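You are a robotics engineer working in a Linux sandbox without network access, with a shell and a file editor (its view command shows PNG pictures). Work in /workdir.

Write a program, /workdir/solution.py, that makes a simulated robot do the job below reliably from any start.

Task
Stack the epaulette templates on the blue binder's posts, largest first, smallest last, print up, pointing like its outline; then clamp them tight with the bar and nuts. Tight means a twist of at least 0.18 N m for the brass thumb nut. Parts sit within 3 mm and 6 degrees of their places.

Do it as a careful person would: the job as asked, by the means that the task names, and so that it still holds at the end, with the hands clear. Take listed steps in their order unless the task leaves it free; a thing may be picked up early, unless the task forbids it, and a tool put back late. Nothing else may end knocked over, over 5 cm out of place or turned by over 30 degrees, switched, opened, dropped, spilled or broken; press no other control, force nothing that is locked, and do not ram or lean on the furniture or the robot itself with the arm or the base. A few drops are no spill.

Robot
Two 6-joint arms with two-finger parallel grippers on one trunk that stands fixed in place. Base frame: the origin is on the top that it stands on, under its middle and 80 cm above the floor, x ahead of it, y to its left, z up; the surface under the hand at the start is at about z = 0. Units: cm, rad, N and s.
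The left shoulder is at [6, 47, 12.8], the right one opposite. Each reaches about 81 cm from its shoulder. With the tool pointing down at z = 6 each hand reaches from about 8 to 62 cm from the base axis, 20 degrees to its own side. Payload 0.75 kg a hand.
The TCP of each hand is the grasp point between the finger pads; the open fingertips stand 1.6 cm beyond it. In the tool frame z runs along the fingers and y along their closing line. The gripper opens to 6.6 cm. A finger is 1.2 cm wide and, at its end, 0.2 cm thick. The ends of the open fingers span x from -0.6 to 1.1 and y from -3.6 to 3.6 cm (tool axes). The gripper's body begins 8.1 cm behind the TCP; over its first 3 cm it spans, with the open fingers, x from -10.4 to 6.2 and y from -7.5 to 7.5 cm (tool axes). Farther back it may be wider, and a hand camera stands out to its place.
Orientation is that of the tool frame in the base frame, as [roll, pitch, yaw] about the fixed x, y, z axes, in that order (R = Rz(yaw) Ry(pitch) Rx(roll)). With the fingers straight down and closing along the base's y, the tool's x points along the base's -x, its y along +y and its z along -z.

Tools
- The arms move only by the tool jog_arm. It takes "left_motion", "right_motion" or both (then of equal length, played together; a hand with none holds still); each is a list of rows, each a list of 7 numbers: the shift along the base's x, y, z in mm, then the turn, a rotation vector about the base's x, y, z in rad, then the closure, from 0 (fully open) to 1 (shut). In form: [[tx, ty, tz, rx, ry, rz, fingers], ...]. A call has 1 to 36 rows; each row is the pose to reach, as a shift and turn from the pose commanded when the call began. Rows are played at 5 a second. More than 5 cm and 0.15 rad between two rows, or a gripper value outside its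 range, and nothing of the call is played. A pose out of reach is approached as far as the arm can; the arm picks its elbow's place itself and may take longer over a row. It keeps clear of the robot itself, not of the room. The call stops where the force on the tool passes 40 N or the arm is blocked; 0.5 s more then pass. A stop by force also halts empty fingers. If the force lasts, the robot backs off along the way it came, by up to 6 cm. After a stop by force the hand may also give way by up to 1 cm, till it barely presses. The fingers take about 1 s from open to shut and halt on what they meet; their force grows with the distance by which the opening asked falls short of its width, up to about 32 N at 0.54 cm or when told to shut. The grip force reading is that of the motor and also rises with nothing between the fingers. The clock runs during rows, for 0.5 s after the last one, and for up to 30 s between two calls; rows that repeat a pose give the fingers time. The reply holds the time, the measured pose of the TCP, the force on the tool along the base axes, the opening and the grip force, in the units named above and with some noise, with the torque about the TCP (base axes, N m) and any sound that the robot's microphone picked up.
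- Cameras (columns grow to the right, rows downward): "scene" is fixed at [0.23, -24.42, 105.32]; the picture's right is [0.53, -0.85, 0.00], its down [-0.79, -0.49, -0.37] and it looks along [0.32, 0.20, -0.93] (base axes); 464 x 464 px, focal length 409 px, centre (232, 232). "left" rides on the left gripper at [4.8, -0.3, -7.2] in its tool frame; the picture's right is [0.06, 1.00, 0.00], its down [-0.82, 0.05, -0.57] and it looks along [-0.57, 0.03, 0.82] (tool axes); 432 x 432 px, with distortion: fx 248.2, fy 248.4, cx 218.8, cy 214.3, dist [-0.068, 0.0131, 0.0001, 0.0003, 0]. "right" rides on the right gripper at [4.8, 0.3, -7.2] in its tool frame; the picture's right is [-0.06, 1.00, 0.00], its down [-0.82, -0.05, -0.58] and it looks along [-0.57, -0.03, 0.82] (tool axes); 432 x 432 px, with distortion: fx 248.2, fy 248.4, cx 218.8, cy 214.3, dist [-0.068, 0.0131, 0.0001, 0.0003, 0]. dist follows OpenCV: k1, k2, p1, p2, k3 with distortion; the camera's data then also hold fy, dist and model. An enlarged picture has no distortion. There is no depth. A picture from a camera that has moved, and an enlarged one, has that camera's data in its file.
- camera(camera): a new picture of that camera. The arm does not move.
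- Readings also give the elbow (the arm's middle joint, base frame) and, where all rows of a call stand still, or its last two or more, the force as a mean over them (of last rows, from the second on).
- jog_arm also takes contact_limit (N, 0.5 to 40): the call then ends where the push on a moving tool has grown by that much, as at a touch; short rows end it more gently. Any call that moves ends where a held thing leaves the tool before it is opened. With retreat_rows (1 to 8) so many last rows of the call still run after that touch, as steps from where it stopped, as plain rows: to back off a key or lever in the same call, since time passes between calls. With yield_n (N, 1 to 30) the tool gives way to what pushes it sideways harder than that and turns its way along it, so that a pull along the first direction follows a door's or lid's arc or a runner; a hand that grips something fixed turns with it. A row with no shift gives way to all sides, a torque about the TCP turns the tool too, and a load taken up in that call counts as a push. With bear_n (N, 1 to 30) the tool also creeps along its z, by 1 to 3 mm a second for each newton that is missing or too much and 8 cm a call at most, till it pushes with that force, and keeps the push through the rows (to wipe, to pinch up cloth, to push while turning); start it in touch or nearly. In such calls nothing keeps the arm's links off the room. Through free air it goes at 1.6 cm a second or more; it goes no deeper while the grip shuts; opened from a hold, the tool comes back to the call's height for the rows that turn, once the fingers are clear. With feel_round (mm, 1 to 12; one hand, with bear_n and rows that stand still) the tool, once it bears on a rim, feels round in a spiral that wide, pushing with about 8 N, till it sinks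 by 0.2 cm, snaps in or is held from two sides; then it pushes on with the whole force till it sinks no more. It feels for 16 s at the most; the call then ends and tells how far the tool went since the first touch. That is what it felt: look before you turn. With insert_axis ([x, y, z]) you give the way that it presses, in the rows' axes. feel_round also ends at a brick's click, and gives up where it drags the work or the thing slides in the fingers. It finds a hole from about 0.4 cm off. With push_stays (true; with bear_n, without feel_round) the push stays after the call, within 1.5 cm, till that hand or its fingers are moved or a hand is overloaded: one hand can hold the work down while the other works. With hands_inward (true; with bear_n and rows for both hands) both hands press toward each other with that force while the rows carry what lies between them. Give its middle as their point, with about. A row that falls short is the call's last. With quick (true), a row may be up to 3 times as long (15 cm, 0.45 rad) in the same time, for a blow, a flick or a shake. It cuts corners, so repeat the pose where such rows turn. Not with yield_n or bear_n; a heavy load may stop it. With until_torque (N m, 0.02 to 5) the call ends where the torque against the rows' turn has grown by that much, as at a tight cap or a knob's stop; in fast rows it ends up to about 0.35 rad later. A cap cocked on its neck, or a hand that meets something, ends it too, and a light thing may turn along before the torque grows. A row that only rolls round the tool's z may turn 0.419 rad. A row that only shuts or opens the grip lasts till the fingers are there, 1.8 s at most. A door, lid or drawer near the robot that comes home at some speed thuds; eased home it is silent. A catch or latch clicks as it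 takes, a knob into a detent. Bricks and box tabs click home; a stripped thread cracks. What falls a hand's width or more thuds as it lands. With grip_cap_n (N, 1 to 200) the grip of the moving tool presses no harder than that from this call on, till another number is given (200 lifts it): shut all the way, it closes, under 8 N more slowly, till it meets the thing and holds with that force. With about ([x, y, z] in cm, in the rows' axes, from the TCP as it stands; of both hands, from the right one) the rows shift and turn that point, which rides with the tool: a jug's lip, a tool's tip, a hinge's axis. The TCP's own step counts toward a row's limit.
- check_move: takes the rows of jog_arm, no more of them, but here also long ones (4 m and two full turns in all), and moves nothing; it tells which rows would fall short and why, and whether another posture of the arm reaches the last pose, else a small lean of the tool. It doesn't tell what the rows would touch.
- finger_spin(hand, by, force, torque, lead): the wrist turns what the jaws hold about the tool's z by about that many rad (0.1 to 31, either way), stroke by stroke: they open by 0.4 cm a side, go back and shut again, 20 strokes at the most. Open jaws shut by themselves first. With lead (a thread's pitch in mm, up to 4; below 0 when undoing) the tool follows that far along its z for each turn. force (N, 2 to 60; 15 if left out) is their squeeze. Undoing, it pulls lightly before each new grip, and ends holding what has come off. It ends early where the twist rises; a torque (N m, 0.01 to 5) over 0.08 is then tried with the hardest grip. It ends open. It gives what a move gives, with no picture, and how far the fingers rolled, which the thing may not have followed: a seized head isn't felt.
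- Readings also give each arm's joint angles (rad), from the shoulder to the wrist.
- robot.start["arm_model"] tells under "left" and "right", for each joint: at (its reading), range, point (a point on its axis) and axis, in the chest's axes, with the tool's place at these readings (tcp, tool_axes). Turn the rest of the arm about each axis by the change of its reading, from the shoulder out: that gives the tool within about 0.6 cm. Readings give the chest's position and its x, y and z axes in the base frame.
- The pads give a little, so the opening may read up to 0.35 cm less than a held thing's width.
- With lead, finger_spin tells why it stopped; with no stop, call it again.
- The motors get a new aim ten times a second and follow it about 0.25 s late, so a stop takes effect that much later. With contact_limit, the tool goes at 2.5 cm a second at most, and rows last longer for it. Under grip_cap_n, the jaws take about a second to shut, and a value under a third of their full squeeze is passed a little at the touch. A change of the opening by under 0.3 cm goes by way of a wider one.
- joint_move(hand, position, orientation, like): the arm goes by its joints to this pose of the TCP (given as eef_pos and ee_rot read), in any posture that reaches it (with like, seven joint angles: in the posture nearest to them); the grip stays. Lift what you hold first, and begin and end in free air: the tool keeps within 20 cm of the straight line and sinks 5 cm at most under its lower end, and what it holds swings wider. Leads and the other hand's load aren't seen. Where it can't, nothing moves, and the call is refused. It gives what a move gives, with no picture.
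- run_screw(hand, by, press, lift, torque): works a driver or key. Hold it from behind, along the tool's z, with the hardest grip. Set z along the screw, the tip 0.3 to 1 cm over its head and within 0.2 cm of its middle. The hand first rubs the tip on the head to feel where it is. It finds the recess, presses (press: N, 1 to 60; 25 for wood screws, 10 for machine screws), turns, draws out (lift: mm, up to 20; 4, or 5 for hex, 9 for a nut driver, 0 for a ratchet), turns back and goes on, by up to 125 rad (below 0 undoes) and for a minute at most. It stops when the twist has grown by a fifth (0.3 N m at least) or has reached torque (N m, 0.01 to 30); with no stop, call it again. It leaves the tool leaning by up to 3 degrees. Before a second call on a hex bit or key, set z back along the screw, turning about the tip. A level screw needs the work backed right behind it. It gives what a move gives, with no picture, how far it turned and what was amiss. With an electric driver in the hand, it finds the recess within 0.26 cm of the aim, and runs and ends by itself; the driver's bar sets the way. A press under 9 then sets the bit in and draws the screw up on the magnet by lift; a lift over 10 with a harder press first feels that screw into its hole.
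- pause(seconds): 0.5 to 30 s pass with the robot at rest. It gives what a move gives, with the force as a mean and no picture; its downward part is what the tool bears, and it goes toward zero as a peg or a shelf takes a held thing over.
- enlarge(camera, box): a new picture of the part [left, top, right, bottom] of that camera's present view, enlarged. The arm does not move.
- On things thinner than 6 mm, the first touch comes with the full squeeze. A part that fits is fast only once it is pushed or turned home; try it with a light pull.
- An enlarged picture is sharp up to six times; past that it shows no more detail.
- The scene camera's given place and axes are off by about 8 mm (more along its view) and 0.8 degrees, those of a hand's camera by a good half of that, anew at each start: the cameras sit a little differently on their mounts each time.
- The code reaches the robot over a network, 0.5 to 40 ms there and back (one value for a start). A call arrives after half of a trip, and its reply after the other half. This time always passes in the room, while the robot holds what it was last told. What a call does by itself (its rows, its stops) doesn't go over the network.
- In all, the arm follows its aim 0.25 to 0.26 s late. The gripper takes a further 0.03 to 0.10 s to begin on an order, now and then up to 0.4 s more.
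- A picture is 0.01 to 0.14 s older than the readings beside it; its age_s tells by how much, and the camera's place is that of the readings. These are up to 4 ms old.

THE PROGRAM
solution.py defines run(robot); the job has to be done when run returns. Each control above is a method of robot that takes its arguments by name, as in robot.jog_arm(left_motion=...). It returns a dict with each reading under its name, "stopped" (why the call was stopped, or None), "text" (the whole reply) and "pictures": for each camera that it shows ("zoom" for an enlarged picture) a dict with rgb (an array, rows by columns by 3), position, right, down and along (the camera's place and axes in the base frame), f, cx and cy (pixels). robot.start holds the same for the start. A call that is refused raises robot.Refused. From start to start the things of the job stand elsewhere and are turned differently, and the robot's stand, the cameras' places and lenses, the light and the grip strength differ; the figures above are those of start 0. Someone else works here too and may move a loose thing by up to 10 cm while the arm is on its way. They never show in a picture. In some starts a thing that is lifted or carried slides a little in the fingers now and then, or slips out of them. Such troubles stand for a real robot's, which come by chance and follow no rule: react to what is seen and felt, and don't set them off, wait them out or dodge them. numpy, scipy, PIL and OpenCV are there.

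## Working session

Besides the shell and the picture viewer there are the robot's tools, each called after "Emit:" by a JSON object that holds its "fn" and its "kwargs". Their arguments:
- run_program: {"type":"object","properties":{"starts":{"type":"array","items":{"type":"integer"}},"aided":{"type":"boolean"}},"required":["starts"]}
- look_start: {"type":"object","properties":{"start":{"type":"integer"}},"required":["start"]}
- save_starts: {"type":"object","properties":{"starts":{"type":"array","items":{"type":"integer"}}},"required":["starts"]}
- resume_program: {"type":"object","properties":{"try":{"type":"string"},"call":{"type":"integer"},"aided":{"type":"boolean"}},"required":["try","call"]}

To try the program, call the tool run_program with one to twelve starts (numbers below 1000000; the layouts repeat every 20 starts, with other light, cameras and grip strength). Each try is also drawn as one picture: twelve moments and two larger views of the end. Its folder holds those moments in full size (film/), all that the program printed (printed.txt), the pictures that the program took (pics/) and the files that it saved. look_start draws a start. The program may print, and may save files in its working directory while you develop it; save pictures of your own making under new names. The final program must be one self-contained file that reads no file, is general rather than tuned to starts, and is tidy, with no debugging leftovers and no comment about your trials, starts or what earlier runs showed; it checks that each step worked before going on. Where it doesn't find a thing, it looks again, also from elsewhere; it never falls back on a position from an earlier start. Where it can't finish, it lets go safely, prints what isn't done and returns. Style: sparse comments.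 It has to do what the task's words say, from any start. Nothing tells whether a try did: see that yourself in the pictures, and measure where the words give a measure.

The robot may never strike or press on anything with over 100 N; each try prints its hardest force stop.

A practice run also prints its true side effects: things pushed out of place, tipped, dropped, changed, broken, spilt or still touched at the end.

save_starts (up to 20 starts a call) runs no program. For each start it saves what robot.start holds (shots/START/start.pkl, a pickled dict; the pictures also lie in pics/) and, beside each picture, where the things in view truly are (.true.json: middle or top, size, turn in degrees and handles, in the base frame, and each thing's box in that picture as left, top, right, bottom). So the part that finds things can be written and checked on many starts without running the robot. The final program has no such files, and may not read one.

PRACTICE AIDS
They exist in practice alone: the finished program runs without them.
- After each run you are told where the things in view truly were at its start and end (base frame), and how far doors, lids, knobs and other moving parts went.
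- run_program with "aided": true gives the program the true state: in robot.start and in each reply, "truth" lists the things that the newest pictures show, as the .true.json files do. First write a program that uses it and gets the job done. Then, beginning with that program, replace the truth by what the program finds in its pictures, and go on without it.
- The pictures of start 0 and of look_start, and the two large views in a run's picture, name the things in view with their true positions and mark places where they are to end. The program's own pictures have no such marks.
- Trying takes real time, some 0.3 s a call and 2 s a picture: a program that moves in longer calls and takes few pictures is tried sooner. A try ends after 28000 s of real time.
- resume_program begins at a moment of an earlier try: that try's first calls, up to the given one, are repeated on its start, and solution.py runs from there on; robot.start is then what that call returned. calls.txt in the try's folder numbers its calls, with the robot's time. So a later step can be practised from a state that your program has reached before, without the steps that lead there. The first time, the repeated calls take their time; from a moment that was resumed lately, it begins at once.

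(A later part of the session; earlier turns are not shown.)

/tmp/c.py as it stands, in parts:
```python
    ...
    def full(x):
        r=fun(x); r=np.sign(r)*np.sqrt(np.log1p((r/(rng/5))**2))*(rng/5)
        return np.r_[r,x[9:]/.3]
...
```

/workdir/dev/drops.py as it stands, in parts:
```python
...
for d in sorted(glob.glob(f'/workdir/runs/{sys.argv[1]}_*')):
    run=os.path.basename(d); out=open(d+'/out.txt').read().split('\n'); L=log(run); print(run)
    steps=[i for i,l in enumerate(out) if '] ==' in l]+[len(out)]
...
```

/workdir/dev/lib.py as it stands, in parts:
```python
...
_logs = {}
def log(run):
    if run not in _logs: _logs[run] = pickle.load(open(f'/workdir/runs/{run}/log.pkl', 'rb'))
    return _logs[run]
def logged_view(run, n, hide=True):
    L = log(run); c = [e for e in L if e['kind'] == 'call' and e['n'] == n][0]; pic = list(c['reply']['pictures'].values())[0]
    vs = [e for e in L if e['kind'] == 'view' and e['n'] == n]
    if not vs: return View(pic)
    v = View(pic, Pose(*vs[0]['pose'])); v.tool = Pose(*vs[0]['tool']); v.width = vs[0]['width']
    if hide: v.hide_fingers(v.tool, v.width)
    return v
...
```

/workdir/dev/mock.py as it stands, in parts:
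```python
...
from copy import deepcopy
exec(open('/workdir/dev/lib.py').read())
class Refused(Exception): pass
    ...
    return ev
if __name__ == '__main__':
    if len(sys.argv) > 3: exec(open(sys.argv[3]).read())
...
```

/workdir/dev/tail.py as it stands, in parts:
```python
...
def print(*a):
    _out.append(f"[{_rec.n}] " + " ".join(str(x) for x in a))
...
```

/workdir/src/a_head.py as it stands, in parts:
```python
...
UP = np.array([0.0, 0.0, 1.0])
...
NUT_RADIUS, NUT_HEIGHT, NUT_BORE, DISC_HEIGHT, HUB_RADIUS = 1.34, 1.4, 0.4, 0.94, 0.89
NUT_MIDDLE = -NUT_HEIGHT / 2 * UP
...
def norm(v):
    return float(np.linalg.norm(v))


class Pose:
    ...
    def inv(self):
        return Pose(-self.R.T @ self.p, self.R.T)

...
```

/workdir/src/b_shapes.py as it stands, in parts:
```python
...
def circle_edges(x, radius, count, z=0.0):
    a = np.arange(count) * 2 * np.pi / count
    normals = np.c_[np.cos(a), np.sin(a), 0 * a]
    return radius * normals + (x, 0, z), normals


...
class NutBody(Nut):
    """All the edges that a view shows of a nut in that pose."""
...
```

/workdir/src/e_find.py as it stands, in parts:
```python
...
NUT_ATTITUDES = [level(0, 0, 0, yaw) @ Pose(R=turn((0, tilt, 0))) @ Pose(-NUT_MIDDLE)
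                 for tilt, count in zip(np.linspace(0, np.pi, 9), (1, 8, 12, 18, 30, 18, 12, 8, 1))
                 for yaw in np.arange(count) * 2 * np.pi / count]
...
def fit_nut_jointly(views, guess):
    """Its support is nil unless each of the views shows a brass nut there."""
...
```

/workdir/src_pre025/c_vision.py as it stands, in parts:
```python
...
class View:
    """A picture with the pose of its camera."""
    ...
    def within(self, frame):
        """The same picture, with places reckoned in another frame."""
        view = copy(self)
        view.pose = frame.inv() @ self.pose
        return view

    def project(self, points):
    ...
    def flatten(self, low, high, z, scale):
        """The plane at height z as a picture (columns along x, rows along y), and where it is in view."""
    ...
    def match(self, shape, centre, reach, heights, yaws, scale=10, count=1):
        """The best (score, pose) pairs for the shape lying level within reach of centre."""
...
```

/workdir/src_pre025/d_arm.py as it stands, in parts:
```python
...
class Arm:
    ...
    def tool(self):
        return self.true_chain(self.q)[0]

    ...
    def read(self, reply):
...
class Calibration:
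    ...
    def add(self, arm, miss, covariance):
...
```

```bash
cd /workdir && cat > /tmp/pairs.py <<'EOF'
exec(open('/workdir/dev/lib.py').read())
import re,os
def T_of(run,n):
    for e in log(run):
        if e['kind']=='call' and e['n']==n:
            T=e['reply'].get('truth',[]); T=T['things'] if isinstance(T,dict) else T
            return [t for t in T if 'nut' in t['name']]
cases=[]
for d in sorted(glob.glob('/workdir/runs/025*')):
    run=os.path.basename(d); L=log(run); vn=[e['n'] for e in L if e['kind']=='view']; scene=View([e for e in L if e['kind']=='start'][0]['reply']['pictures']['scene']); far=None; lastnut=None
    for l in open(d+'/out.txt'):
        m=re.match(r'\[(\d+)\]   nut (\S+) \S+ \[(.*?)\] (\d+)',l)
        if m: far=int(m[1]); lastnut=int(m[1]); est=np.array(m[3].split(),float)+NUT_MIDDLE
        m=re.match(r'\[(\d+)\]   two views (\S+) \[(.*?)\] \[(.*?)\] (\d+)',l)
        if m:
            n=int(m[1]); far=vn[vn.index(n)-1]; p=np.array(m[3].split(),float); est=np.array(m[4].split(),float)
            A,B=logged_view(run,far),logged_view(run,n); T=T_of(run,far)+T_of(run,n)
            near=[t for t in T if norm((np.array(t['centre'])-p)[:2])<4 and t['centre'][2]<6]
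            for v in (A,B): v.rgb=v.rgb.astype(np.uint8)
            cases.append(dict(kind='two',run=run,n=(far,n),views=(A,B),point=p,eye=(A if lastnut==far else scene).pose.p,sup=float(m[2]),est=est,tilt=int(m[5]),true=near[0] if near else None))
        m=re.match(r'\[(\d+)\]   far and near (\S+)',l)
        if m:
            n=int(m[1]); A,B=logged_view(run,far),logged_view(run,n); T=T_of(run,n)
            near=[t for t in T if norm((np.array(t['centre'])-est)[:2])<3 and t['centre'][2]<6]
            for v in (A,B): v.rgb=v.rgb.astype(np.uint8)
            cases.append(dict(kind='near',run=run,n=(far,n),views=(A,B),point=est,eye=A.pose.p,sup=float(m[2]),est=est,tilt=-1,true=near[0] if near else None))
    _logs.clear()
for c in cases:
    c['views']=[dict(v.__dict__,pose=(v.pose.p,v.pose.R),tool=(v.tool.p,v.tool.R)) for v in c['views']]
pickle.dump(cases,open('/workdir/dev/nutcases.pkl','wb'))
for i,c in enumerate(cases):
    t=c['true']
    if t: print(i,c['kind'],c['run'][9:],c['n'],c['sup'],c['tilt'],'true',t['centre'],t['tilt'],'point off',(c['point']-t['centre']).round(1),'est off',(c['est']-t['centre']).round(1))
print('empty',sorted(c['sup'] for c in cases if not c['true'])[::-1][:20],sum(not c['true'] for c in cases))
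print(t)
EOF
python3 /tmp/pairs.py
```

```text
0 two 80 (369, 371) 0.77 92 true [25.2, 3.6, 2.3] 90 point off [-0.   0.4 -0.4] est off [-0.1  0.1 -0.1]
1 near 80 (369, 377) 0.0 -1 true [25.2, 3.6, 2.3] 90 point off [-0.1  0.1 -0.1] est off [-0.1  0.1 -0.1]
2 two 80 (387, 389) 0.0 89 true [23.9, 22.1, 2.3] 90 point off [-0.1 -1.3 -0.4] est off [ 1.8 -4.6  3.4]
3 two 80 (391, 393) 0.84 90 true [25.2, 3.6, 2.3] 90 point off [-0.8  0.1 -0.1] est off [-0.2  0.  -0. ]
4 near 80 (391, 399) 0.81 -1 true [25.2, 3.6, 2.3] 90 point off [-0.2  0.  -0. ] est off [-0.2  0.  -0. ]
6 two 80 (451, 453) 0.0 89 true [23.9, 22.1, 2.3] 90 point off [-0.1 -1.3 -0.4] est off [ 1.7 -2.6  3.3]
9 two 80 (509, 511) 0.0 102 true [23.9, 22.1, 2.3] 90 point off [-0.1 -1.3 -0.4] est off [ 2.  -2.5  0.8]
12 two 81 (265, 267) 0.69 178 true [20.2, -8.3, 1.6] 0 point off [0.1 0.2 0.7] est off [0.2 0.3 0.3]
13 near 81 (265, 272) 0.91 -1 true [20.2, -8.3, 1.6] 0 point off [0.2 0.3 0.3] est off [0.2 0.3 0.3]
14 near 81 (328, 332) 1.0 -1 true [33.2, 14.3, 2.3] 88 point off [-0.5 -0.1 -0.5] est off [-0.5 -0.1 -0.5]
15 near 81 (328, 339) 0.92 -1 true [33.2, 14.3, 2.3] 88 point off [-0.5 -0.1 -0.5] est off [-0.5 -0.1 -0.5]
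16 two 81 (381, 383) 0.79 91 true [25.2, 14.0, 2.3] 90 point off [-0.2  1.2 -0.4] est off [ 0.1  0.4 -0.1]
17 near 81 (381, 388) 0.83 -1 true [25.2, 14.0, 2.3] 90 point off [ 0.1  0.4 -0.1] est off [ 0.1  0.4 -0.1]
18 two 81 (435, 437) 0.54 71 true [33.2, 14.3, 2.3] 90 point off [-0.2  1.4 -0.4] est off [-0.   0.2 -0.7]
23 two 81 (467, 469) 0.0 91 true [33.2, 14.3, 2.3] 90 point off [-0.   1.2 -0.4] est off [ 0.6 -1.3 -1.5]
27 two 81 (532, 534) 0.0 86 true [33.2, 14.3, 2.3] 90 point off [-0.   1.2 -0.4] est off [-0.6 -1.4 -1.7]
30 two 84 (352, 354) 0.78 89 true [22.5, -3.9, 2.3] 90 point off [-0.7 -0.1 -0.4] est off [-0.1  0.1 -0.1]
31 near 84 (352, 360) 0.84 -1 true [22.5, -3.9, 2.3] 90 point off [-0.1  0.1 -0.1] est off [-0.1  0.1 -0.1]
32 two 84 (437, 439) 0.85 89 true [20.4, -10.2, 2.3] 90 point off [-0.7 -0.5 -0.4] est off [-0.2  0.1 -0.2]
33 near 84 (437, 444) 0.85 -1 true [20.4, -10.2, 2.3] 90 point off [-0.2  0.1 -0.2] est off [-0.2  0.1 -0.2]
37 two 84 (546, 548) 0.0 89 true [27.0, -10.1, 2.3] 90 point off [-0.2 -0.1 -0.4] est off [-0.2  0.1 -0.9]
41 two 84 (574, 576) 0.81 89 true [27.0, -10.1, 2.3] 90 point off [-0.2 -0.1 -0.4] est off [-0.2  0.  -0.5]
42 near 84 (574, 581) 0.86 -1 true [27.0, -10.1, 2.3] 90 point off [-0.2  0.  -0.5] est off [-0.2  0.  -0.5]
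43 two 84 (619, 621) 0.75 90 true [31.1, -10.0, 2.3] 90 point off [-0.6  0.3  0.1] est off [-0.1  0.2 -0.8]
44 near 84 (619, 627) 0.87 -1 true [31.1, -10.0, 2.3] 90 point off [-0.1  0.2 -0.8] est off [-0.1  0.2 -0.8]
45 near 85 (407, 411) 0.93 -1 true [20.5, 7.4, 1.6] 180 point off [ 0.7  0.1 -0.9] est off [ 0.7  0.1 -0.9]
46 near 85 (407, 417) 0.92 -1 true [20.5, 7.4, 1.6] 180 point off [ 0.7  0.1 -0.9] est off [ 0.7  0.1 -0.9]
47 two 85 (454, 456) 0.82 92 true [25.9, 8.2, 2.3] 90 point off [-0.4  0.5 -0.4] est off [ 0.7  0.3 -0.6]
48 near 85 (454, 461) 0.69 -1 true [25.9, 8.2, 2.3] 90 point off [ 0.7  0.3 -0.6] est off [ 0.7  0.3 -0.6]
49 two 85 (501, 503) 0.82 90 true [22.4, 17.1, 2.3] 90 point off [ 1.3  1.1 -0. ] est off [0.5 0.2 0. ]
50 near 85 (501, 508) 0.85 -1 true [22.4, 17.1, 2.3] 90 point off [0.5 0.2 0. ] est off [0.5 0.2 0. ]
51 two 85 (529, 531) 0.77 91 true [24.7, 17.5, 2.3] 90 point off [-0.5 -0.   0.1] est off [ 0.5  0.2 -0. ]
52 near 85 (529, 537) 0.79 -1 true [24.7, 17.5, 2.3] 90 point off [ 0.5  0.2 -0. ] est off [ 0.5  0.2 -0. ]
54 two 85 (584, 586) 0.0 86 true [22.0, 7.8, 2.3] 90 point off [-0.2  0.7 -0.4] est off [-1.1 -0.5 -1.6]
56 two 85 (604, 606) 0.8 89 true [22.0, 7.8, 2.3] 90 point off [2.4 0.3 0.2] est off [ 0.6  0.1 -0.1]
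57 near 85 (604, 611) 0.83 -1 true [22.0, 7.8, 2.3] 90 point off [ 0.6  0.1 -0.1] est off [ 0.6  0.1 -0.1]
58 two 85 (653, 655) 0.63 82 true [22.4, 9.3, 2.3] 90 point off [ 0.3  1.2 -0. ] est off [-1.2  0.1  0.2]
59 near 85 (653, 661) 0.0 -1 true [22.4, 9.3, 2.3] 90 point off [-1.2  0.1  0.2] est off [-1.2  0.1  0.2]
60 two 85 (671, 673) 0.0 98 true [22.4, 9.3, 2.3] 90 point off [ 0.2  1.3 -0.1] est off [-1.7  2.6  0.4]
65 two 85 (740, 742) 0.0 95 true [22.4, 9.3, 2.3] 90 point off [-0.7  0.5 -0.4] est off [-1.9  1.7 -0.5]
67 two 87 (354, 356) 0.78 88 true [14.7, 2.5, 1.4] 90 point off [-0.   0.   0.5] est off [-0.1  0.1  0.1]
68 near 87 (354, 362) 0.82 -1 true [14.7, 2.5, 1.4] 90 point off [-0.1  0.1  0.1] est off [-0.1  0.1  0.1]
71 two 87 (448, 450) 0.56 87 true [27.3, 24.6, 2.3] 90 point off [-0.5  0.2 -0.4] est off [0.2 0.1 0.5]
74 two 87 (487, 489) 0.74 92 true [27.3, 24.6, 2.3] 90 point off [-0.5  0.9  0.1] est off [-0.2  0.1 -0.2]
75 near 87 (487, 496) 0.79 -1 true [27.3, 24.6, 2.3] 90 point off [-0.2  0.1 -0.2] est off [-0.2  0.1 -0.2]
76 two 87 (536, 538) 0.71 89 true [25.1, 17.6, 2.3] 90 point off [ 0.2  0.2 -0.4] est off [-0.2  0.1 -0. ]
77 near 87 (536, 543) 0.84 -1 true [25.1, 17.6, 2.3] 90 point off [-0.2  0.1 -0. ] est off [-0.2  0.1 -0. ]
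83 two 89 (379, 381) 0.84 92 true [36.7, -2.3, 2.3] 90 point off [-0.2  0.3 -0.4] est off [ 0.4  0.5 -0.5]
84 near 89 (379, 386) 0.77 -1 true [36.7, -2.3, 2.3] 90 point off [ 0.4  0.5 -0.5] est off [ 0.4  0.5 -0.5]
85 two 89 (429, 431) 0.0 99 true [16.8, -2.1, 2.3] 90 point off [-0.3  0.4 -0.4] est off [ 1.9 -1.6 -1.4]
86 two 89 (435, 437) 0.74 91 true [26.1, 26.5, 2.3] 90 point off [-0.4  0.5 -0.4] est off [0.2 0.2 0.1]
87 near 89 (435, 443) 0.72 -1 true [26.1, 26.5, 2.3] 90 point off [0.2 0.2 0.1] est off [0.2 0.2 0.1]
90 two 89 (501, 503) 0.6 93 true [16.8, -2.1, 2.3] 90 point off [-0.3  0.3 -0.4] est off [-0.2  0.7  0.3]
94 two 89 (566, 568) 0.85 89 true [16.8, -2.1, 2.3] 90 point off [-0.3  0.3 -0.4] est off [ 0.5  0.1 -0. ]
95 near 89 (566, 573) 0.82 -1 true [16.8, -2.1, 2.3] 90 point off [ 0.5  0.1 -0. ] est off [ 0.5  0.1 -0. ]
96 two 89 (613, 615) 0.78 91 true [17.8, -0.2, 2.3] 90 point off [-0.3  0.4 -0.4] est off [ 0.6  0.1 -0. ]
97 near 89 (613, 621) 0.0 -1 true [17.8, -0.2, 2.3] 90 point off [ 0.6  0.1 -0. ] est off [ 0.6  0.1 -0. ]
98 two 89 (631, 633) 0.77 90 true [17.8, -0.2, 2.3] 90 point off [-0.3  0.4 -0.4] est off [ 0.7  0.2 -0.2]
99 near 89 (631, 640) 0.77 -1 true [17.8, -0.2, 2.3] 90 point off [ 0.7  0.2 -0.2] est off [ 0.7  0.2 -0.2]
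100 two 89 (654, 656) 0.0 94 true [17.8, -0.2, 2.3] 90 point off [-0.3  0.4 -0.4] est off [ 1.1 -1.9  0.4]
103 two 89 (711, 713) 0.8 90 true [17.8, -0.2, 2.3] 90 point off [-0.3  0.4 -0.4] est off [ 0.6  0.1 -0. ]
104 near 89 (711, 717) 0.77 -1 true [17.8, -0.2, 2.3] 90 point off [ 0.6  0.1 -0. ] est off [ 0.6  0.1 -0. ]
105 two 89 (756, 758) 0.0 85 true [44.2, -0.5, 1.4] 90 point off [0.1 0.2 0.5] est off [-2.  -2.2  0.8]
108 two 89 (815, 817) 0.0 74 true [44.2, -0.5, 1.4] 90 point off [0.1 0.2 0.5] est off [-2.7 -2.   4.8]
112 two 92 (351, 353) 0.81 92 true [44.6, -0.5, 1.4] 90 point off [-0.3  0.5  0.5] est off [ 0.   0.5 -0.1]
113 near 92 (351, 359) 0.73 -1 true [44.6, -0.5, 1.4] 90 point off [ 0.   0.5 -0.1] est off [ 0.   0.5 -0.1]
114 two 92 (454, 456) 0.85 89 true [25.0, 10.7, 2.3] 90 point off [-1.   0.6 -0.4] est off [-0.2  0.4  0.1]
115 near 92 (454, 461) 0.81 -1 true [25.0, 10.7, 2.3] 90 point off [-0.2  0.4  0.1] est off [-0.2  0.4  0.1]
116 two 92 (499, 501) 0.87 89 true [20.0, -16.1, 2.3] 90 point off [-0.5  1.1 -0.4] est off [-0.   0.2 -0.3]
117 near 92 (499, 507) 0.66 -1 true [20.0, -16.1, 2.3] 90 point off [-0.   0.2 -0.3] est off [-0.   0.2 -0.3]
118 near 92 (499, 513) 0.79 -1 true [20.0, -16.1, 2.3] 91 point off [-0.   0.2 -0.3] est off [-0.   0.2 -0.3]
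119 near 92 (499, 520) 0.75 -1 true [20.0, -16.1, 2.3] 90 point off [-0.   0.2 -0.3] est off [-0.   0.2 -0.3]
120 two 92 (559, 561) 0.86 89 true [25.0, 5.6, 2.3] 90 point off [-0.9  0.3  0. ] est off [-0.2  0.4 -0.2]
121 near 92 (559, 566) 0.8 -1 true [25.0, 5.6, 2.3] 90 point off [-0.2  0.4 -0.2] est off [-0.2  0.4 -0.2]
122 near 94 (306, 310) 0.96 -1 true [26.1, 3.0, 1.6] 0 point off [ 0.5  0.  -0. ] est off [ 0.5  0.  -0. ]
123 two 94 (329, 331) 0.66 88 true [17.6, -0.2, 1.4] 90 point off [-0.1  0.4  0.5] est off [0.4 0.  0.1]
124 near 94 (329, 336) 0.8 -1 true [17.6, -0.2, 1.4] 90 point off [0.4 0.  0.1] est off [0.4 0.  0.1]
125 two 94 (377, 379) 0.77 88 true [48.3, -1.7, 1.4] 90 point off [-0.3  0.   0.5] est off [0.2 0.1 0.1]
126 near 94 (377, 385) 0.76 -1 true [48.3, -1.7, 1.4] 90 point off [0.2 0.1 0.1] est off [0.2 0.1 0.1]
127 two 94 (426, 428) 0.77 88 true [38.2, 26.7, 2.3] 90 point off [-0.5  0.3 -0.4] est off [ 0.3  0.2 -0.1]
128 near 94 (426, 433) 0.76 -1 true [38.2, 26.7, 2.3] 90 point off [ 0.3  0.2 -0.1] est off [ 0.3  0.2 -0.1]
129 two 94 (472, 474) 0.85 89 true [22.5, 22.2, 2.3] 90 point off [-0.3  0.5 -0.4] est off [ 0.3  0.3 -0.4]
130 near 94 (472, 479) 0.82 -1 true [22.5, 22.2, 2.3] 90 point off [ 0.3  0.3 -0.4] est off [ 0.3  0.3 -0.4]
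137 two 94 (581, 583) 0.81 89 true [24.9, 25.8, 2.3] 90 point off [-0.4  0.4 -0.4] est off [ 0.2  0.4 -0.5]
138 near 94 (581, 588) 0.82 -1 true [24.9, 25.8, 2.3] 90 point off [ 0.2  0.4 -0.5] est off [ 0.2  0.4 -0.5]
144 two 96 (323, 325) 0.53 92 true [20.3, 15.3, 2.3] 90 point off [ 1.4  0.2 -0.4] est off [ 0.5 -2.1  0.2]
148 two 96 (386, 388) 0.68 87 true [20.3, 15.3, 2.3] 90 point off [ 1.4  0.2 -0.4] est off [ 0.9 -1.   0.7]
149 near 96 (386, 393) 0.78 -1 true [20.3, 15.3, 2.3] 90 point off [ 0.9 -1.   0.7] est off [ 0.9 -1.   0.7]
162 two 98 (291, 293) 0.9 42 true [25.2, 6.9, 2.0] 44 point off [ 0.1 -0.3  0.5] est off [-0.2  0.   0. ]
163 near 98 (291, 298) 0.88 -1 true [25.2, 6.9, 2.0] 44 point off [-0.2  0.   0. ] est off [-0.2  0.   0. ]
167 two 98 (358, 360) 0.93 47 true [44.0, 16.4, 1.1] 44 point off [ 0.4 -0.2  1.1] est off [-0.1 -0.3  0.2]
168 near 98 (358, 365) 0.91 -1 true [44.0, 16.4, 1.1] 44 point off [-0.1 -0.3  0.2] est off [-0.1 -0.3  0.2]
170 two 98 (399, 401) 0.78 89 true [28.9, 17.7, 2.3] 90 point off [-0.4  0.1 -0.4] est off [-0.1  0.1 -0.3]
171 near 98 (399, 406) 0.59 -1 true [28.9, 17.7, 2.3] 90 point off [-0.1  0.1 -0.3] est off [-0.1  0.1 -0.3]
172 near 98 (417, 421) 0.92 -1 true [44.6, 16.3, 0.9] 14 point off [ 0.5 -0.   0.7] est off [ 0.5 -0.   0.7]
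173 near 98 (417, 424) 0.91 -1 true [44.6, 16.3, 0.9] 14 point off [ 0.5 -0.   0.7] est off [ 0.5 -0.   0.7]
178 two 98 (470, 472) 0.76 88 true [28.9, 17.7, 2.3] 90 point off [-0.4  0.1 -0.4] est off [-0.2  0.1 -0.2]
179 near 98 (470, 479) 0.76 -1 true [28.9, 17.7, 2.3] 90 point off [-0.2  0.1 -0.2] est off [-0.2  0.1 -0.2]
180 two 98 (520, 522) 0.72 93 true [21.8, 23.8, 2.3] 90 point off [-0.6 -0.3 -0.4] est off [-0.2  0.2 -0.3]
181 near 98 (520, 529) 0.62 -1 true [21.8, 23.8, 2.3] 90 point off [-0.2  0.2 -0.3] est off [-0.2  0.2 -0.3]
182 near 98 (520, 535) 0.58 -1 true [21.8, 23.8, 2.3] 90 point off [-0.2  0.2 -0.3] est off [-0.2  0.2 -0.3]
183 two 98 (545, 547) 0.74 93 true [21.8, 23.8, 2.3] 90 point off [-0.6 -0.3 -0.4] est off [-0.2  0.2 -0.2]
184 near 98 (545, 552) 0.53 -1 true [21.8, 23.8, 2.3] 90 point off [-0.2  0.2 -0.2] est off [-0.2  0.2 -0.2]
191 two 98 (592, 594) 0.67 91 true [21.8, 23.8, 2.3] 90 point off [-0.6 -0.3 -0.4] est off [ 0.1 -0.   0.4]
192 near 98 (592, 601) 0.81 -1 true [21.8, 23.8, 2.3] 90 point off [ 0.1 -0.   0.4] est off [ 0.1 -0.   0.4]
193 two 98 (643, 645) 0.75 87 true [25.9, 23.9, 2.3] 90 point off [-0.4 -0.2 -0.4] est off [-0.   0.1 -0.1]
194 near 98 (643, 650) 0.88 -1 true [25.9, 23.9, 2.3] 90 point off [-0.   0.1 -0.1] est off [-0.   0.1 -0.1]
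195 two 98 (691, 693) 0.0 91 true [32.1, 19.3, 2.3] 90 point off [-0.8 -0.4  0. ] est off [ 1.3 -1.6  0. ]
201 two 98 (763, 765) 0.67 88 true [32.1, 19.3, 2.3] 90 point off [-0.8 -0.4  0. ] est off [-0.9 -1.7 -1.1]
202 near 98 (763, 770) 0.66 -1 true [32.1, 19.3, 2.3] 90 point off [-0.9 -1.7 -1.1] est off [-0.9 -1.7 -1.1]
203 two 98 (780, 782) 0.61 89 true [32.1, 19.3, 2.3] 90 point off [-0.8 -0.4  0. ] est off [ 1.2 -2.3  2. ]
204 near 98 (780, 788) 0.77 -1 true [32.1, 19.3, 2.3] 90 point off [ 1.2 -2.3  2. ] est off [ 1.2 -2.3  2. ]
206 two 98 (809, 811) 0.68 90 true [32.1, 19.3, 2.3] 90 point off [-0.6 -0.3 -0.4] est off [ 0.  -2.2  0.5]
207 near 98 (809, 816) 0.65 -1 true [32.1, 19.3, 2.3] 90 point off [ 0.  -2.2  0.5] est off [ 0.  -2.2  0.5]
208 near 98 (809, 820) 0.72 -1 true [32.1, 19.3, 2.3] 90 point off [ 0.  -2.2  0.5] est off [ 0.  -2.2  0.5]
209 near 98 (809, 826) 0.0 -1 true [32.1, 19.3, 2.3] 90 point off [ 0.  -2.2  0.5] est off [ 0.  -2.2  0.5]
215 two 98 (861, 863) 0.65 91 true [32.1, 19.3, 2.3] 90 point off [-0.6 -0.5 -0.4] est off [ 0.2 -2.2 -0.2]
216 near 98 (861, 870) 0.66 -1 true [32.1, 19.3, 2.3] 90 point off [ 0.2 -2.2 -0.2] est off [ 0.2 -2.2 -0.2]
221 two 98 (903, 905) 0.66 89 true [32.1, 19.3, 2.3] 90 point off [-0.6 -0.5 -0.4] est off [ 0.6 -2.2  0. ]
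222 near 98 (903, 910) 0.67 -1 true [32.1, 19.3, 2.3] 90 point off [ 0.6 -2.2  0. ] est off [ 0.6 -2.2  0. ]
223 near 98 (903, 916) 0.71 -1 true [32.1, 19.3, 2.3] 90 point off [ 0.6 -2.2  0. ] est off [ 0.6 -2.2  0. ]
224 near 98 (903, 922) 0.56 -1 true [32.1, 19.3, 2.3] 90 point off [ 0.6 -2.2  0. ] est off [ 0.6 -2.2  0. ]
230 two 98 (959, 961) 0.73 89 true [32.1, 19.3, 2.3] 90 point off [-0.8 -0.4  0. ] est off [-0.8 -1.8 -0.9]
231 near 98 (959, 967) 0.6 -1 true [32.1, 19.3, 2.3] 90 point off [-0.8 -1.8 -0.9] est off [-0.8 -1.8 -0.9]
238 two 98 (1004, 1006) 0.74 91 true [32.1, 19.3, 2.3] 90 point off [-0.8 -0.4  0. ] est off [ 1.  -1.7 -0.1]
239 near 98 (1004, 1011) 0.68 -1 true [32.1, 19.3, 2.3] 90 point off [ 1.  -1.7 -0.1] est off [ 1.  -1.7 -0.1]
246 two 98 (1049, 1051) 0.66 92 true [32.1, 19.3, 2.3] 90 point off [-0.8 -0.4  0. ] est off [ 0.9 -2.3 -0.4]
247 near 98 (1049, 1056) 0.0 -1 true [32.1, 19.3, 2.3] 90 point off [ 0.9 -2.3 -0.4] est off [ 0.9 -2.3 -0.4]
254 near 99 (373, 377) 1.0 -1 true [12.9, -1.9, 0.7] 180 point off [-0.1  0.2  0. ] est off [-0.1  0.2  0. ]
255 near 99 (373, 383) 0.93 -1 true [12.9, -1.9, 0.7] 180 point off [-0.1  0.2  0. ] est off [-0.1  0.2  0. ]
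256 two 99 (398, 400) 0.84 89 true [29.3, -3.0, 2.3] 90 point off [0.  0.7 0.1] est off [-0.1  0.2 -0.2]
257 near 99 (398, 405) 0.73 -1 true [29.3, -3.0, 2.3] 90 point off [-0.1  0.2 -0.2] est off [-0.1  0.2 -0.2]
258 near 99 (398, 411) 0.73 -1 true [29.3, -3.0, 2.3] 90 point off [-0.1  0.2 -0.2] est off [-0.1  0.2 -0.2]
259 near 99 (398, 417) 0.86 -1 true [29.3, -3.0, 2.3] 90 point off [-0.1  0.2 -0.2] est off [-0.1  0.2 -0.2]
260 two 99 (519, 521) 0.81 89 true [27.9, 22.0, 2.3] 90 point off [-0.6  1.3 -0.4] est off [-0.2  0.3 -0.1]
261 near 99 (519, 526) 0.87 -1 true [27.9, 22.0, 2.3] 90 point off [-0.2  0.3 -0.1] est off [-0.2  0.3 -0.1]
263 two 99 (574, 576) 0.55 68 true [23.1, 8.9, 2.3] 90 point off [-0.6  1.4 -0.4] est off [-0.3  0.7 -0. ]
266 two 99 (632, 634) 0.0 84 true [23.1, 8.9, 2.3] 90 point off [-0.6  1.4 -0.4] est off [-2.6  1.6  0.2]
empty [0.91, 0.9, 0.89, 0.7, 0.6, 0.59, 0.58, 0.58, 0.56, 0.55, 0.0, 0.0, 0.0, 0.0, 0.0, 0.0, 0.0, 0.0, 0.0, 0.0] 131
None
```

```bash
cd /workdir && cat > /tmp/nc.py <<'EOF'
exec(open('/workdir/dev/lib.py').read())
cases=pickle.load(open('/workdir/dev/nutcases.pkl','rb'))
def mk(d):
    v=View.__new__(View); v.__dict__.update(d); v.pose=Pose(*d['pose']); v.tool=Pose(*d['tool']); v.rgb=d['rgb'].astype(np.float32); return v
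def views(i): return [mk(d) for d in cases[i]['views']]
def crop(v,p,label='',pose=None,r=3.0,size=200):
    u=v.project(np.array(p,float)); s=v.focal[0]/norm(np.array(p)-v.pose.p)*r; k=size/2/s
    M=np.array([[k,0,size/2-u[0]*k],[0,k,size/2-u[1]*k]])
    im=cv2.warpAffine(v.rgb.clip(0,255).astype(np.uint8)[...,::-1].copy(),M,(size,size),flags=cv2.INTER_CUBIC)
    if pose is not None:
        for a,b in (v.project(pose(NutBody(v,pose).points))-u)*k+size/2: cv2.circle(im,(int(round(a)),int(round(b))),1,(0,0,255),-1)
    cv2.putText(im,label,(3,12),0,.45,(0,255,0)); return im
def sheet(ims,cols,f):
    ims=ims+[0*ims[0]]*(-len(ims)%cols); cv2.imwrite(f,np.vstack([np.hstack(ims[i:i+cols]) for i in range(0,len(ims),cols)]))
EOF
cat > /tmp/a.py <<'EOF'
exec(open('/tmp/nc.py').read())
ims=[]
for i in (2,18,37,54,60,71,85,105,144,195,203,263,1,97,184,0,30,112):
    ims+=[crop(v,cases[i]['true']['centre'],f"{i} {cases[i]['sup']}") for v in views(i)]
sheet(ims,6,'/tmp/a.png')
EOF
python3 /tmp/a.py
```

```text
(no output)
```

View /tmp/a.png

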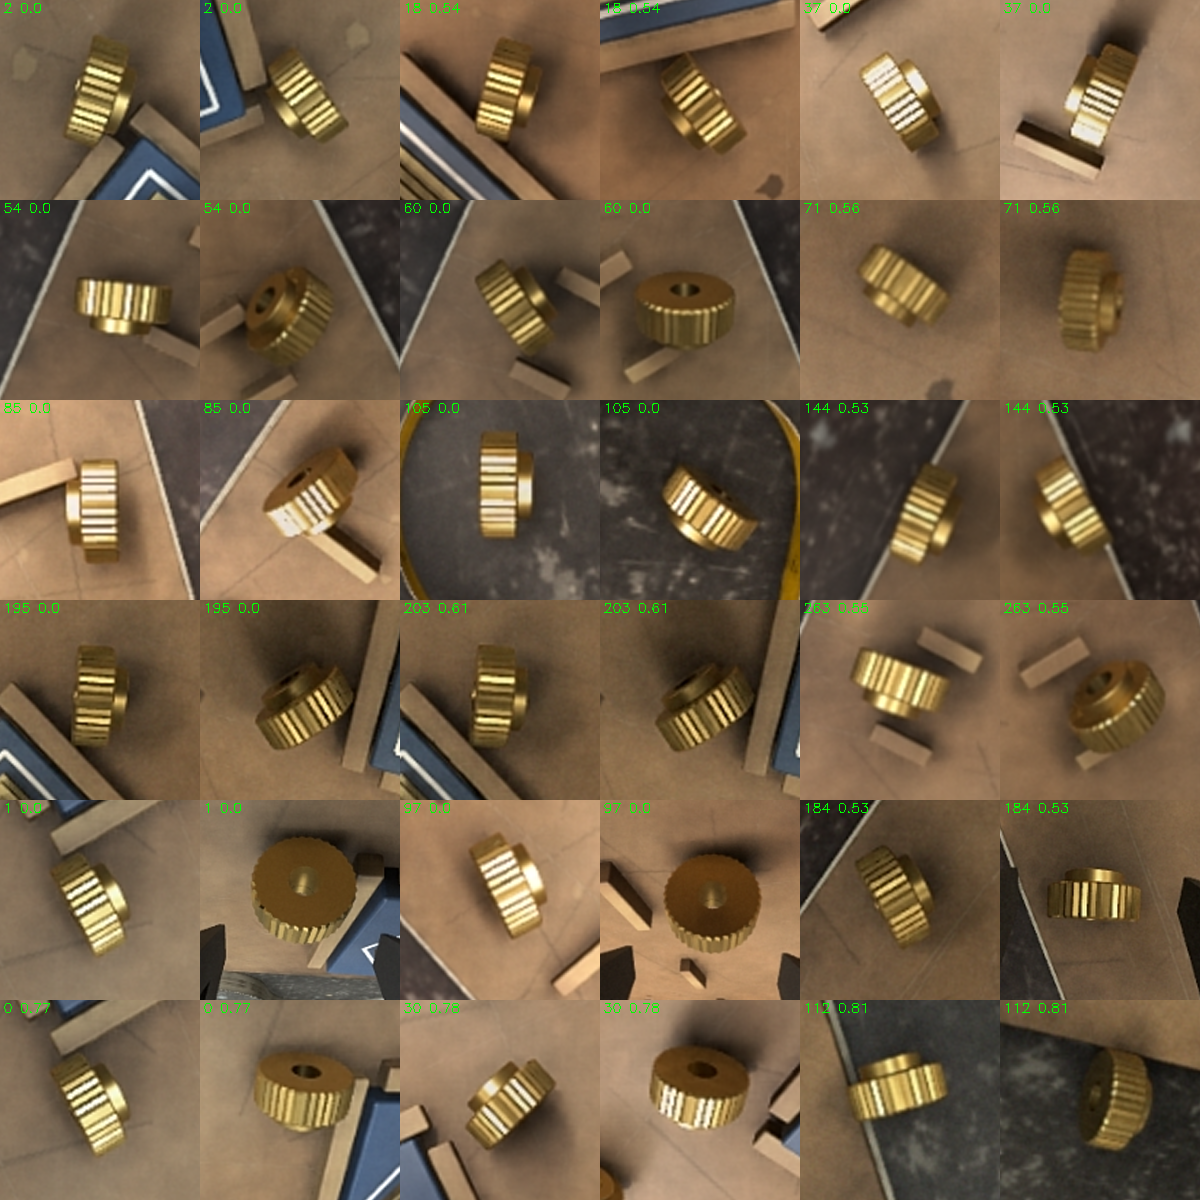

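```bash
cd /workdir && cat > /tmp/kn2.py <<'EOF'
exec(open('/tmp/nc.py').read())
KNURL=[circle_edges(0,NUT_RADIUS,40,z) for z in (-0.25,-0.47,-0.7,0.4,-1.75)]
KP=np.concatenate([k[0] for k in KNURL]); KN=np.concatenate([k[1] for k in KNURL]); KW=np.repeat([1,1,1,-1,-1],40)/3.
def knurl(view,pose):
    eye=pose.inv()(view.pose.p); f=KN@eye>0.4*norm(eye)
    return KP[f],KW[f]
def grain_field(rgb,blur,smooth,floor):
    light=cv2.GaussianBlur(70*np.log(rgb+25),(0,0),blur)
    slope=(cv2.Sobel(light,-1,1,0)+1j*cv2.Sobel(light,-1,0,1))
    t=np.dstack([(slope**2).real.mean(2),(slope**2).imag.mean(2),(np.abs(slope)**2).mean(2)]).astype(np.float32)
    if smooth: t=cv2.GaussianBlur(t,(0,0),smooth)
    return -t[...,:2]/(t[...,2:]+floor**2)
def search(views,middles,reach=2.0,scale=12,kw=1.0):
    size=int(3.2*scale); half=np.full(2,reach+size/scale); hits=[]
    for middle in middles:
        V=[v.within(Pose(middle)) for v in views]; F=[]
        for v in V:
            rgb,clear=v.flatten(-half,half+1/scale,0,scale)
            F.append(np.dstack([grain_field(rgb,.8,0,25),grain_field(rgb,.4,1.5,40)])*clear[...,None])
        for att in NUT_ATTITUDES:
            score=0;ks=[]
            for v,f in zip(V,F):
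                b=NutBody(v,att); kp,w=knurl(v,att); K=np.zeros((2*size+1,2*size+1,4),np.float32)
                for ch,P,T,W in ((0,b.points,b.tangents,np.full(len(b.points),1/len(b.points))),(2,kp,np.tile(UP,(len(kp),1)),w*kw/15*.5)):
                    if not len(P): continue
                    def flat(Q):
                        Q=att(Q); s=Q-v.pose.p; return (Q-s*Q[:,2:]/s[:,2:])[:,:2]
                    xy=flat(P); a=np.exp(2j*np.angle((flat(P+.01*T)-xy)@(1,1j)))*W
                    col,row=np.clip(np.round(xy*scale+size).astype(int),0,2*size).T
                    np.add.at(K[...,ch],(row,col),a.real); np.add.at(K[...,ch+1],(row,col),a.imag)
                score=score+cv2.matchTemplate(f,K,cv2.TM_CCORR)/len(V)
            _,top,_,spot=cv2.minMaxLoc(score)
            hits.append((top,Pose(middle+(*(np.array(spot)/scale-reach),0))@att))
    return sorted(hits,key=lambda h:-h[0])
def knurl_evidence(view,pose):
    kp,w=knurl(view,pose)
    if (w>0).sum()<12: return np.nan
    px=view.focal[0]/norm(pose.p-view.pose.p)
    f=grain_field(view.rgb,.4,.12*px,40); uv=view.project(pose(kp)); a=np.exp(-2j*np.angle((view.project(pose(kp+.01*UP))-uv)@(1,1j)))
    s=(map_coordinates(f@np.array([1,1j]),[uv[:,1],uv[:,0]],order=1)*a).real
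    return s[w>0].mean()-max(s[w<0].mean(),0)
def middles(c,zs=np.arange(.7,4.2,.35)):
    s=c['point']-c['eye']; return [c['point']+s*(z-c['point'][2])/s[2] for z in zs]
if __name__=='__main__':
  for i in map(int,sys.argv[1:]):
    c=cases[i]; V=views(i); t=time.time(); H=search(V,middles(c)); t=time.time()-t; T=np.array(c['true']['centre']) if c['true'] else c['point']; out=[]
    for s,p in H[:3]:
        f=fit_nut_jointly(V,p); out.append(f"{s:.2f}/{np.degrees(p.tilt):.0f} sup {f.support:.2f} {np.degrees(f.pose.tilt):.0f} {(f.pose(NUT_MIDDLE)-T).round(1)} k {knurl_evidence(V[0],f.pose):.2f} {knurl_evidence(V[1],f.pose):.2f}")
    print(i,c['true'] and c['true']['tilt'],f'{t:.0f}s',' | '.join(out),flush=True)
EOF
export OMP_NUM_THREADS=1; (python3 /tmp/kn2.py 2 18 37 54 60 71 85 105 144 195 12 > /tmp/o1 &  python3 /tmp/kn2.py 203 263 0 30 162 167 21 24 28 5 7 > /tmp/o2; wait); cat /tmp/o1 /tmp/o2
```

```text
2 90 7s 0.71/90 sup 0.77 91 [-0.1  0.5 -1. ] k 0.74 0.70 | 0.71/90 sup 0.69 91 [-0.   0.4 -1.1] k 0.75 0.67 | 0.70/90 sup 0.68 91 [-0.1  0.4 -0.7] k 0.73 0.73
18 90 7s 0.56/90 sup 0.69 91 [-0.   0.7  0. ] k 0.62 0.77 | 0.56/90 sup 0.78 91 [ 0.1  0.3 -0.6] k 0.69 0.74 | 0.55/90 sup 0.68 91 [-0.   0.7  0. ] k 0.62 0.77
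37 90 7s 0.72/90 sup 0.00 88 [-0.2  0.1 -0.3] k 0.56 0.53 | 0.71/90 sup 0.00 89 [-0.2  0.  -0.4] k 0.58 0.54 | 0.70/90 sup 0.00 90 [-0.2  0.1 -1.6] k 0.60 0.62
54 90 7s 0.61/90 sup 0.00 92 [-1.  -0.5 -1.5] k -0.35 -0.21 | 0.54/90 sup 0.63 92 [0.4 0.5 0.1] k 0.76 0.29 | 0.54/90 sup 0.72 90 [ 0.6  0.1 -0. ] k 0.75 0.33
60 90 7s 0.59/90 sup 0.80 91 [ 0.6  0.2 -0.1] k 0.71 0.28 | 0.49/90 sup 0.81 91 [ 0.6  0.2 -0.1] k 0.71 0.28 | 0.48/90 sup 0.79 91 [ 0.6  0.2 -0.2] k 0.72 0.27
71 90 7s 0.51/90 sup 0.65 90 [-0.1  0.1 -0.1] k 0.56 0.31 | 0.49/90 sup 0.00 91 [-0.2  0.2 -1.2] k 0.62 0.34 | 0.49/90 sup 0.00 89 [ 0.3  0.2 -0.4] k 0.48 0.35
85 90 7s 0.64/90 sup 0.57 86 [-0.   0.4 -0.1] k 0.70 0.42 | 0.63/90 sup 0.79 90 [ 0.3  0.3 -0.2] k 0.68 0.42 | 0.63/90 sup 0.66 86 [-0.   0.4 -0. ] k 0.69 0.42
105 90 6s 0.66/90 sup 0.00 90 [0.3 0.3 0.1] k 0.68 0.66 | 0.64/90 sup 0.81 89 [ 0.3  0.3 -0.1] k 0.69 0.66 | 0.63/90 sup 0.00 91 [ 0.1 -0.2  0.3] k 0.62 0.66
144 90 6s 0.74/90 sup 0.69 90 [ 0.9  0.  -0.7] k 0.57 0.61 | 0.73/90 sup 0.79 90 [ 1.   0.  -0.3] k 0.53 0.61 | 0.71/90 sup 0.62 87 [ 0.9 -0.2 -0.9] k 0.64 0.56
195 90 6s 0.59/90 sup 0.58 88 [-0. -0.  0.] k 0.74 0.75 | 0.59/90 sup 0.59 89 [-0.  -0.  -0.4] k 0.74 0.73 | 0.56/90 sup 0.00 88 [ 0.4 -0.8 -0.2] k -0.02 0.00
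12 0 6s 0.85/0 sup 0.00 3 [ 0.2  0.3 -0.2] k nan -0.45 | 0.80/23 sup 0.00 5 [ 0.2  0.3 -0.2] k nan -0.46 | 0.79/23 sup 0.00 19 [0.2 0.2 0.5] k nan nan
203 90 7s 0.58/90 sup 0.60 88 [-0.  -0.1  0.2] k 0.69 0.74 | 0.56/90 sup 0.54 91 [ 0.4 -0.5 -0.1] k 0.62 0.60 | 0.56/90 sup 0.00 92 [ 0.9 -0.9  1.1] k 0.01 0.01
263 90 7s 0.68/90 sup 0.81 88 [-0.3  0.3 -0.1] k 0.66 0.14 | 0.67/90 sup 0.80 89 [-0.3  0.3 -0.1] k 0.66 0.14 | 0.63/90 sup 0.60 93 [-0.4  0.7 -0.1] k 0.66 0.13
0 90 7s 0.86/90 sup 0.77 92 [-0.1  0.1 -0.2] k 0.70 0.64 | 0.76/90 sup 0.77 92 [-0.1  0.1 -0.1] k 0.70 0.64 | 0.67/90 sup 0.66 89 [-0.6  0.1 -0.1] k 0.69 0.71
30 90 7s 0.78/90 sup 0.77 89 [-0.2  0.1 -0.2] k 0.70 0.58 | 0.68/90 sup 0.77 90 [-0.2 -0.  -0.3] k 0.73 0.53 | 0.65/90 sup 0.66 91 [-0.3  0.5 -0.1] k 0.69 0.58
162 44 7s 0.68/45 sup 0.90 43 [-0.2  0.1 -0. ] k -0.00 nan | 0.65/23 sup 0.73 34 [-0.2  0.  -0.2] k 0.07 nan | 0.64/23 sup 0.76 34 [-0.2  0.  -0.2] k 0.05 nan
167 44 7s 0.73/45 sup 0.90 46 [-0.1 -0.3  0.1] k 0.03 0.56 | 0.70/45 sup 0.92 46 [-0.1 -0.3  0.2] k 0.04 0.57 | 0.62/45 sup 0.89 46 [-0.1 -0.3  0.1] k 0.03 0.56
21 None 7s 0.57/90 sup 0.00 92 [ 0.4  1.6 -0.7] k -0.21 -0.18 | 0.57/90 sup 0.00 92 [ 0.4  1.5 -1.2] k -0.21 -0.18 | 0.56/90 sup 0.00 92 [ 0.4  1.8 -0.5] k -0.21 -0.17
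24 None 6s 0.58/90 sup 0.00 92 [ 0.4  1.8 -0.3] k -0.18 -0.18 | 0.58/90 sup 0.59 90 [0.3 2.2 0. ] k -0.23 -0.18 | 0.56/90 sup 0.00 91 [0.3 2.4 0.9] k -0.29 -0.25
28 None 7s 0.58/90 sup 0.00 92 [ 0.4  1.5 -1.1] k -0.22 -0.19 | 0.57/90 sup 0.00 92 [ 0.4  1.8 -0.5] k -0.22 -0.17 | 0.56/90 sup 0.00 92 [ 0.4  1.7 -0.7] k -0.22 -0.18
5 None 7s 0.22/45 sup 0.00 50 [-2.   1.1  2. ] k 0.01 nan | 0.22/68 sup 0.00 68 [-2.1  1.3  1.7] k 0.04 0.05 | 0.21/45 sup 0.00 44 [-2.3  1.   2.1] k 0.01 -0.13
7 None 6s 0.10/45 sup 0.00 47 [-1.9  0.4 -1. ] k -0.00 -0.00 | 0.09/45 sup 0.00 47 [-2.1  1.  -1.4] k 0.00 0.00 | 0.09/68 sup 0.00 72 [2.  1.3 2.3] k -0.00 -0.03
```

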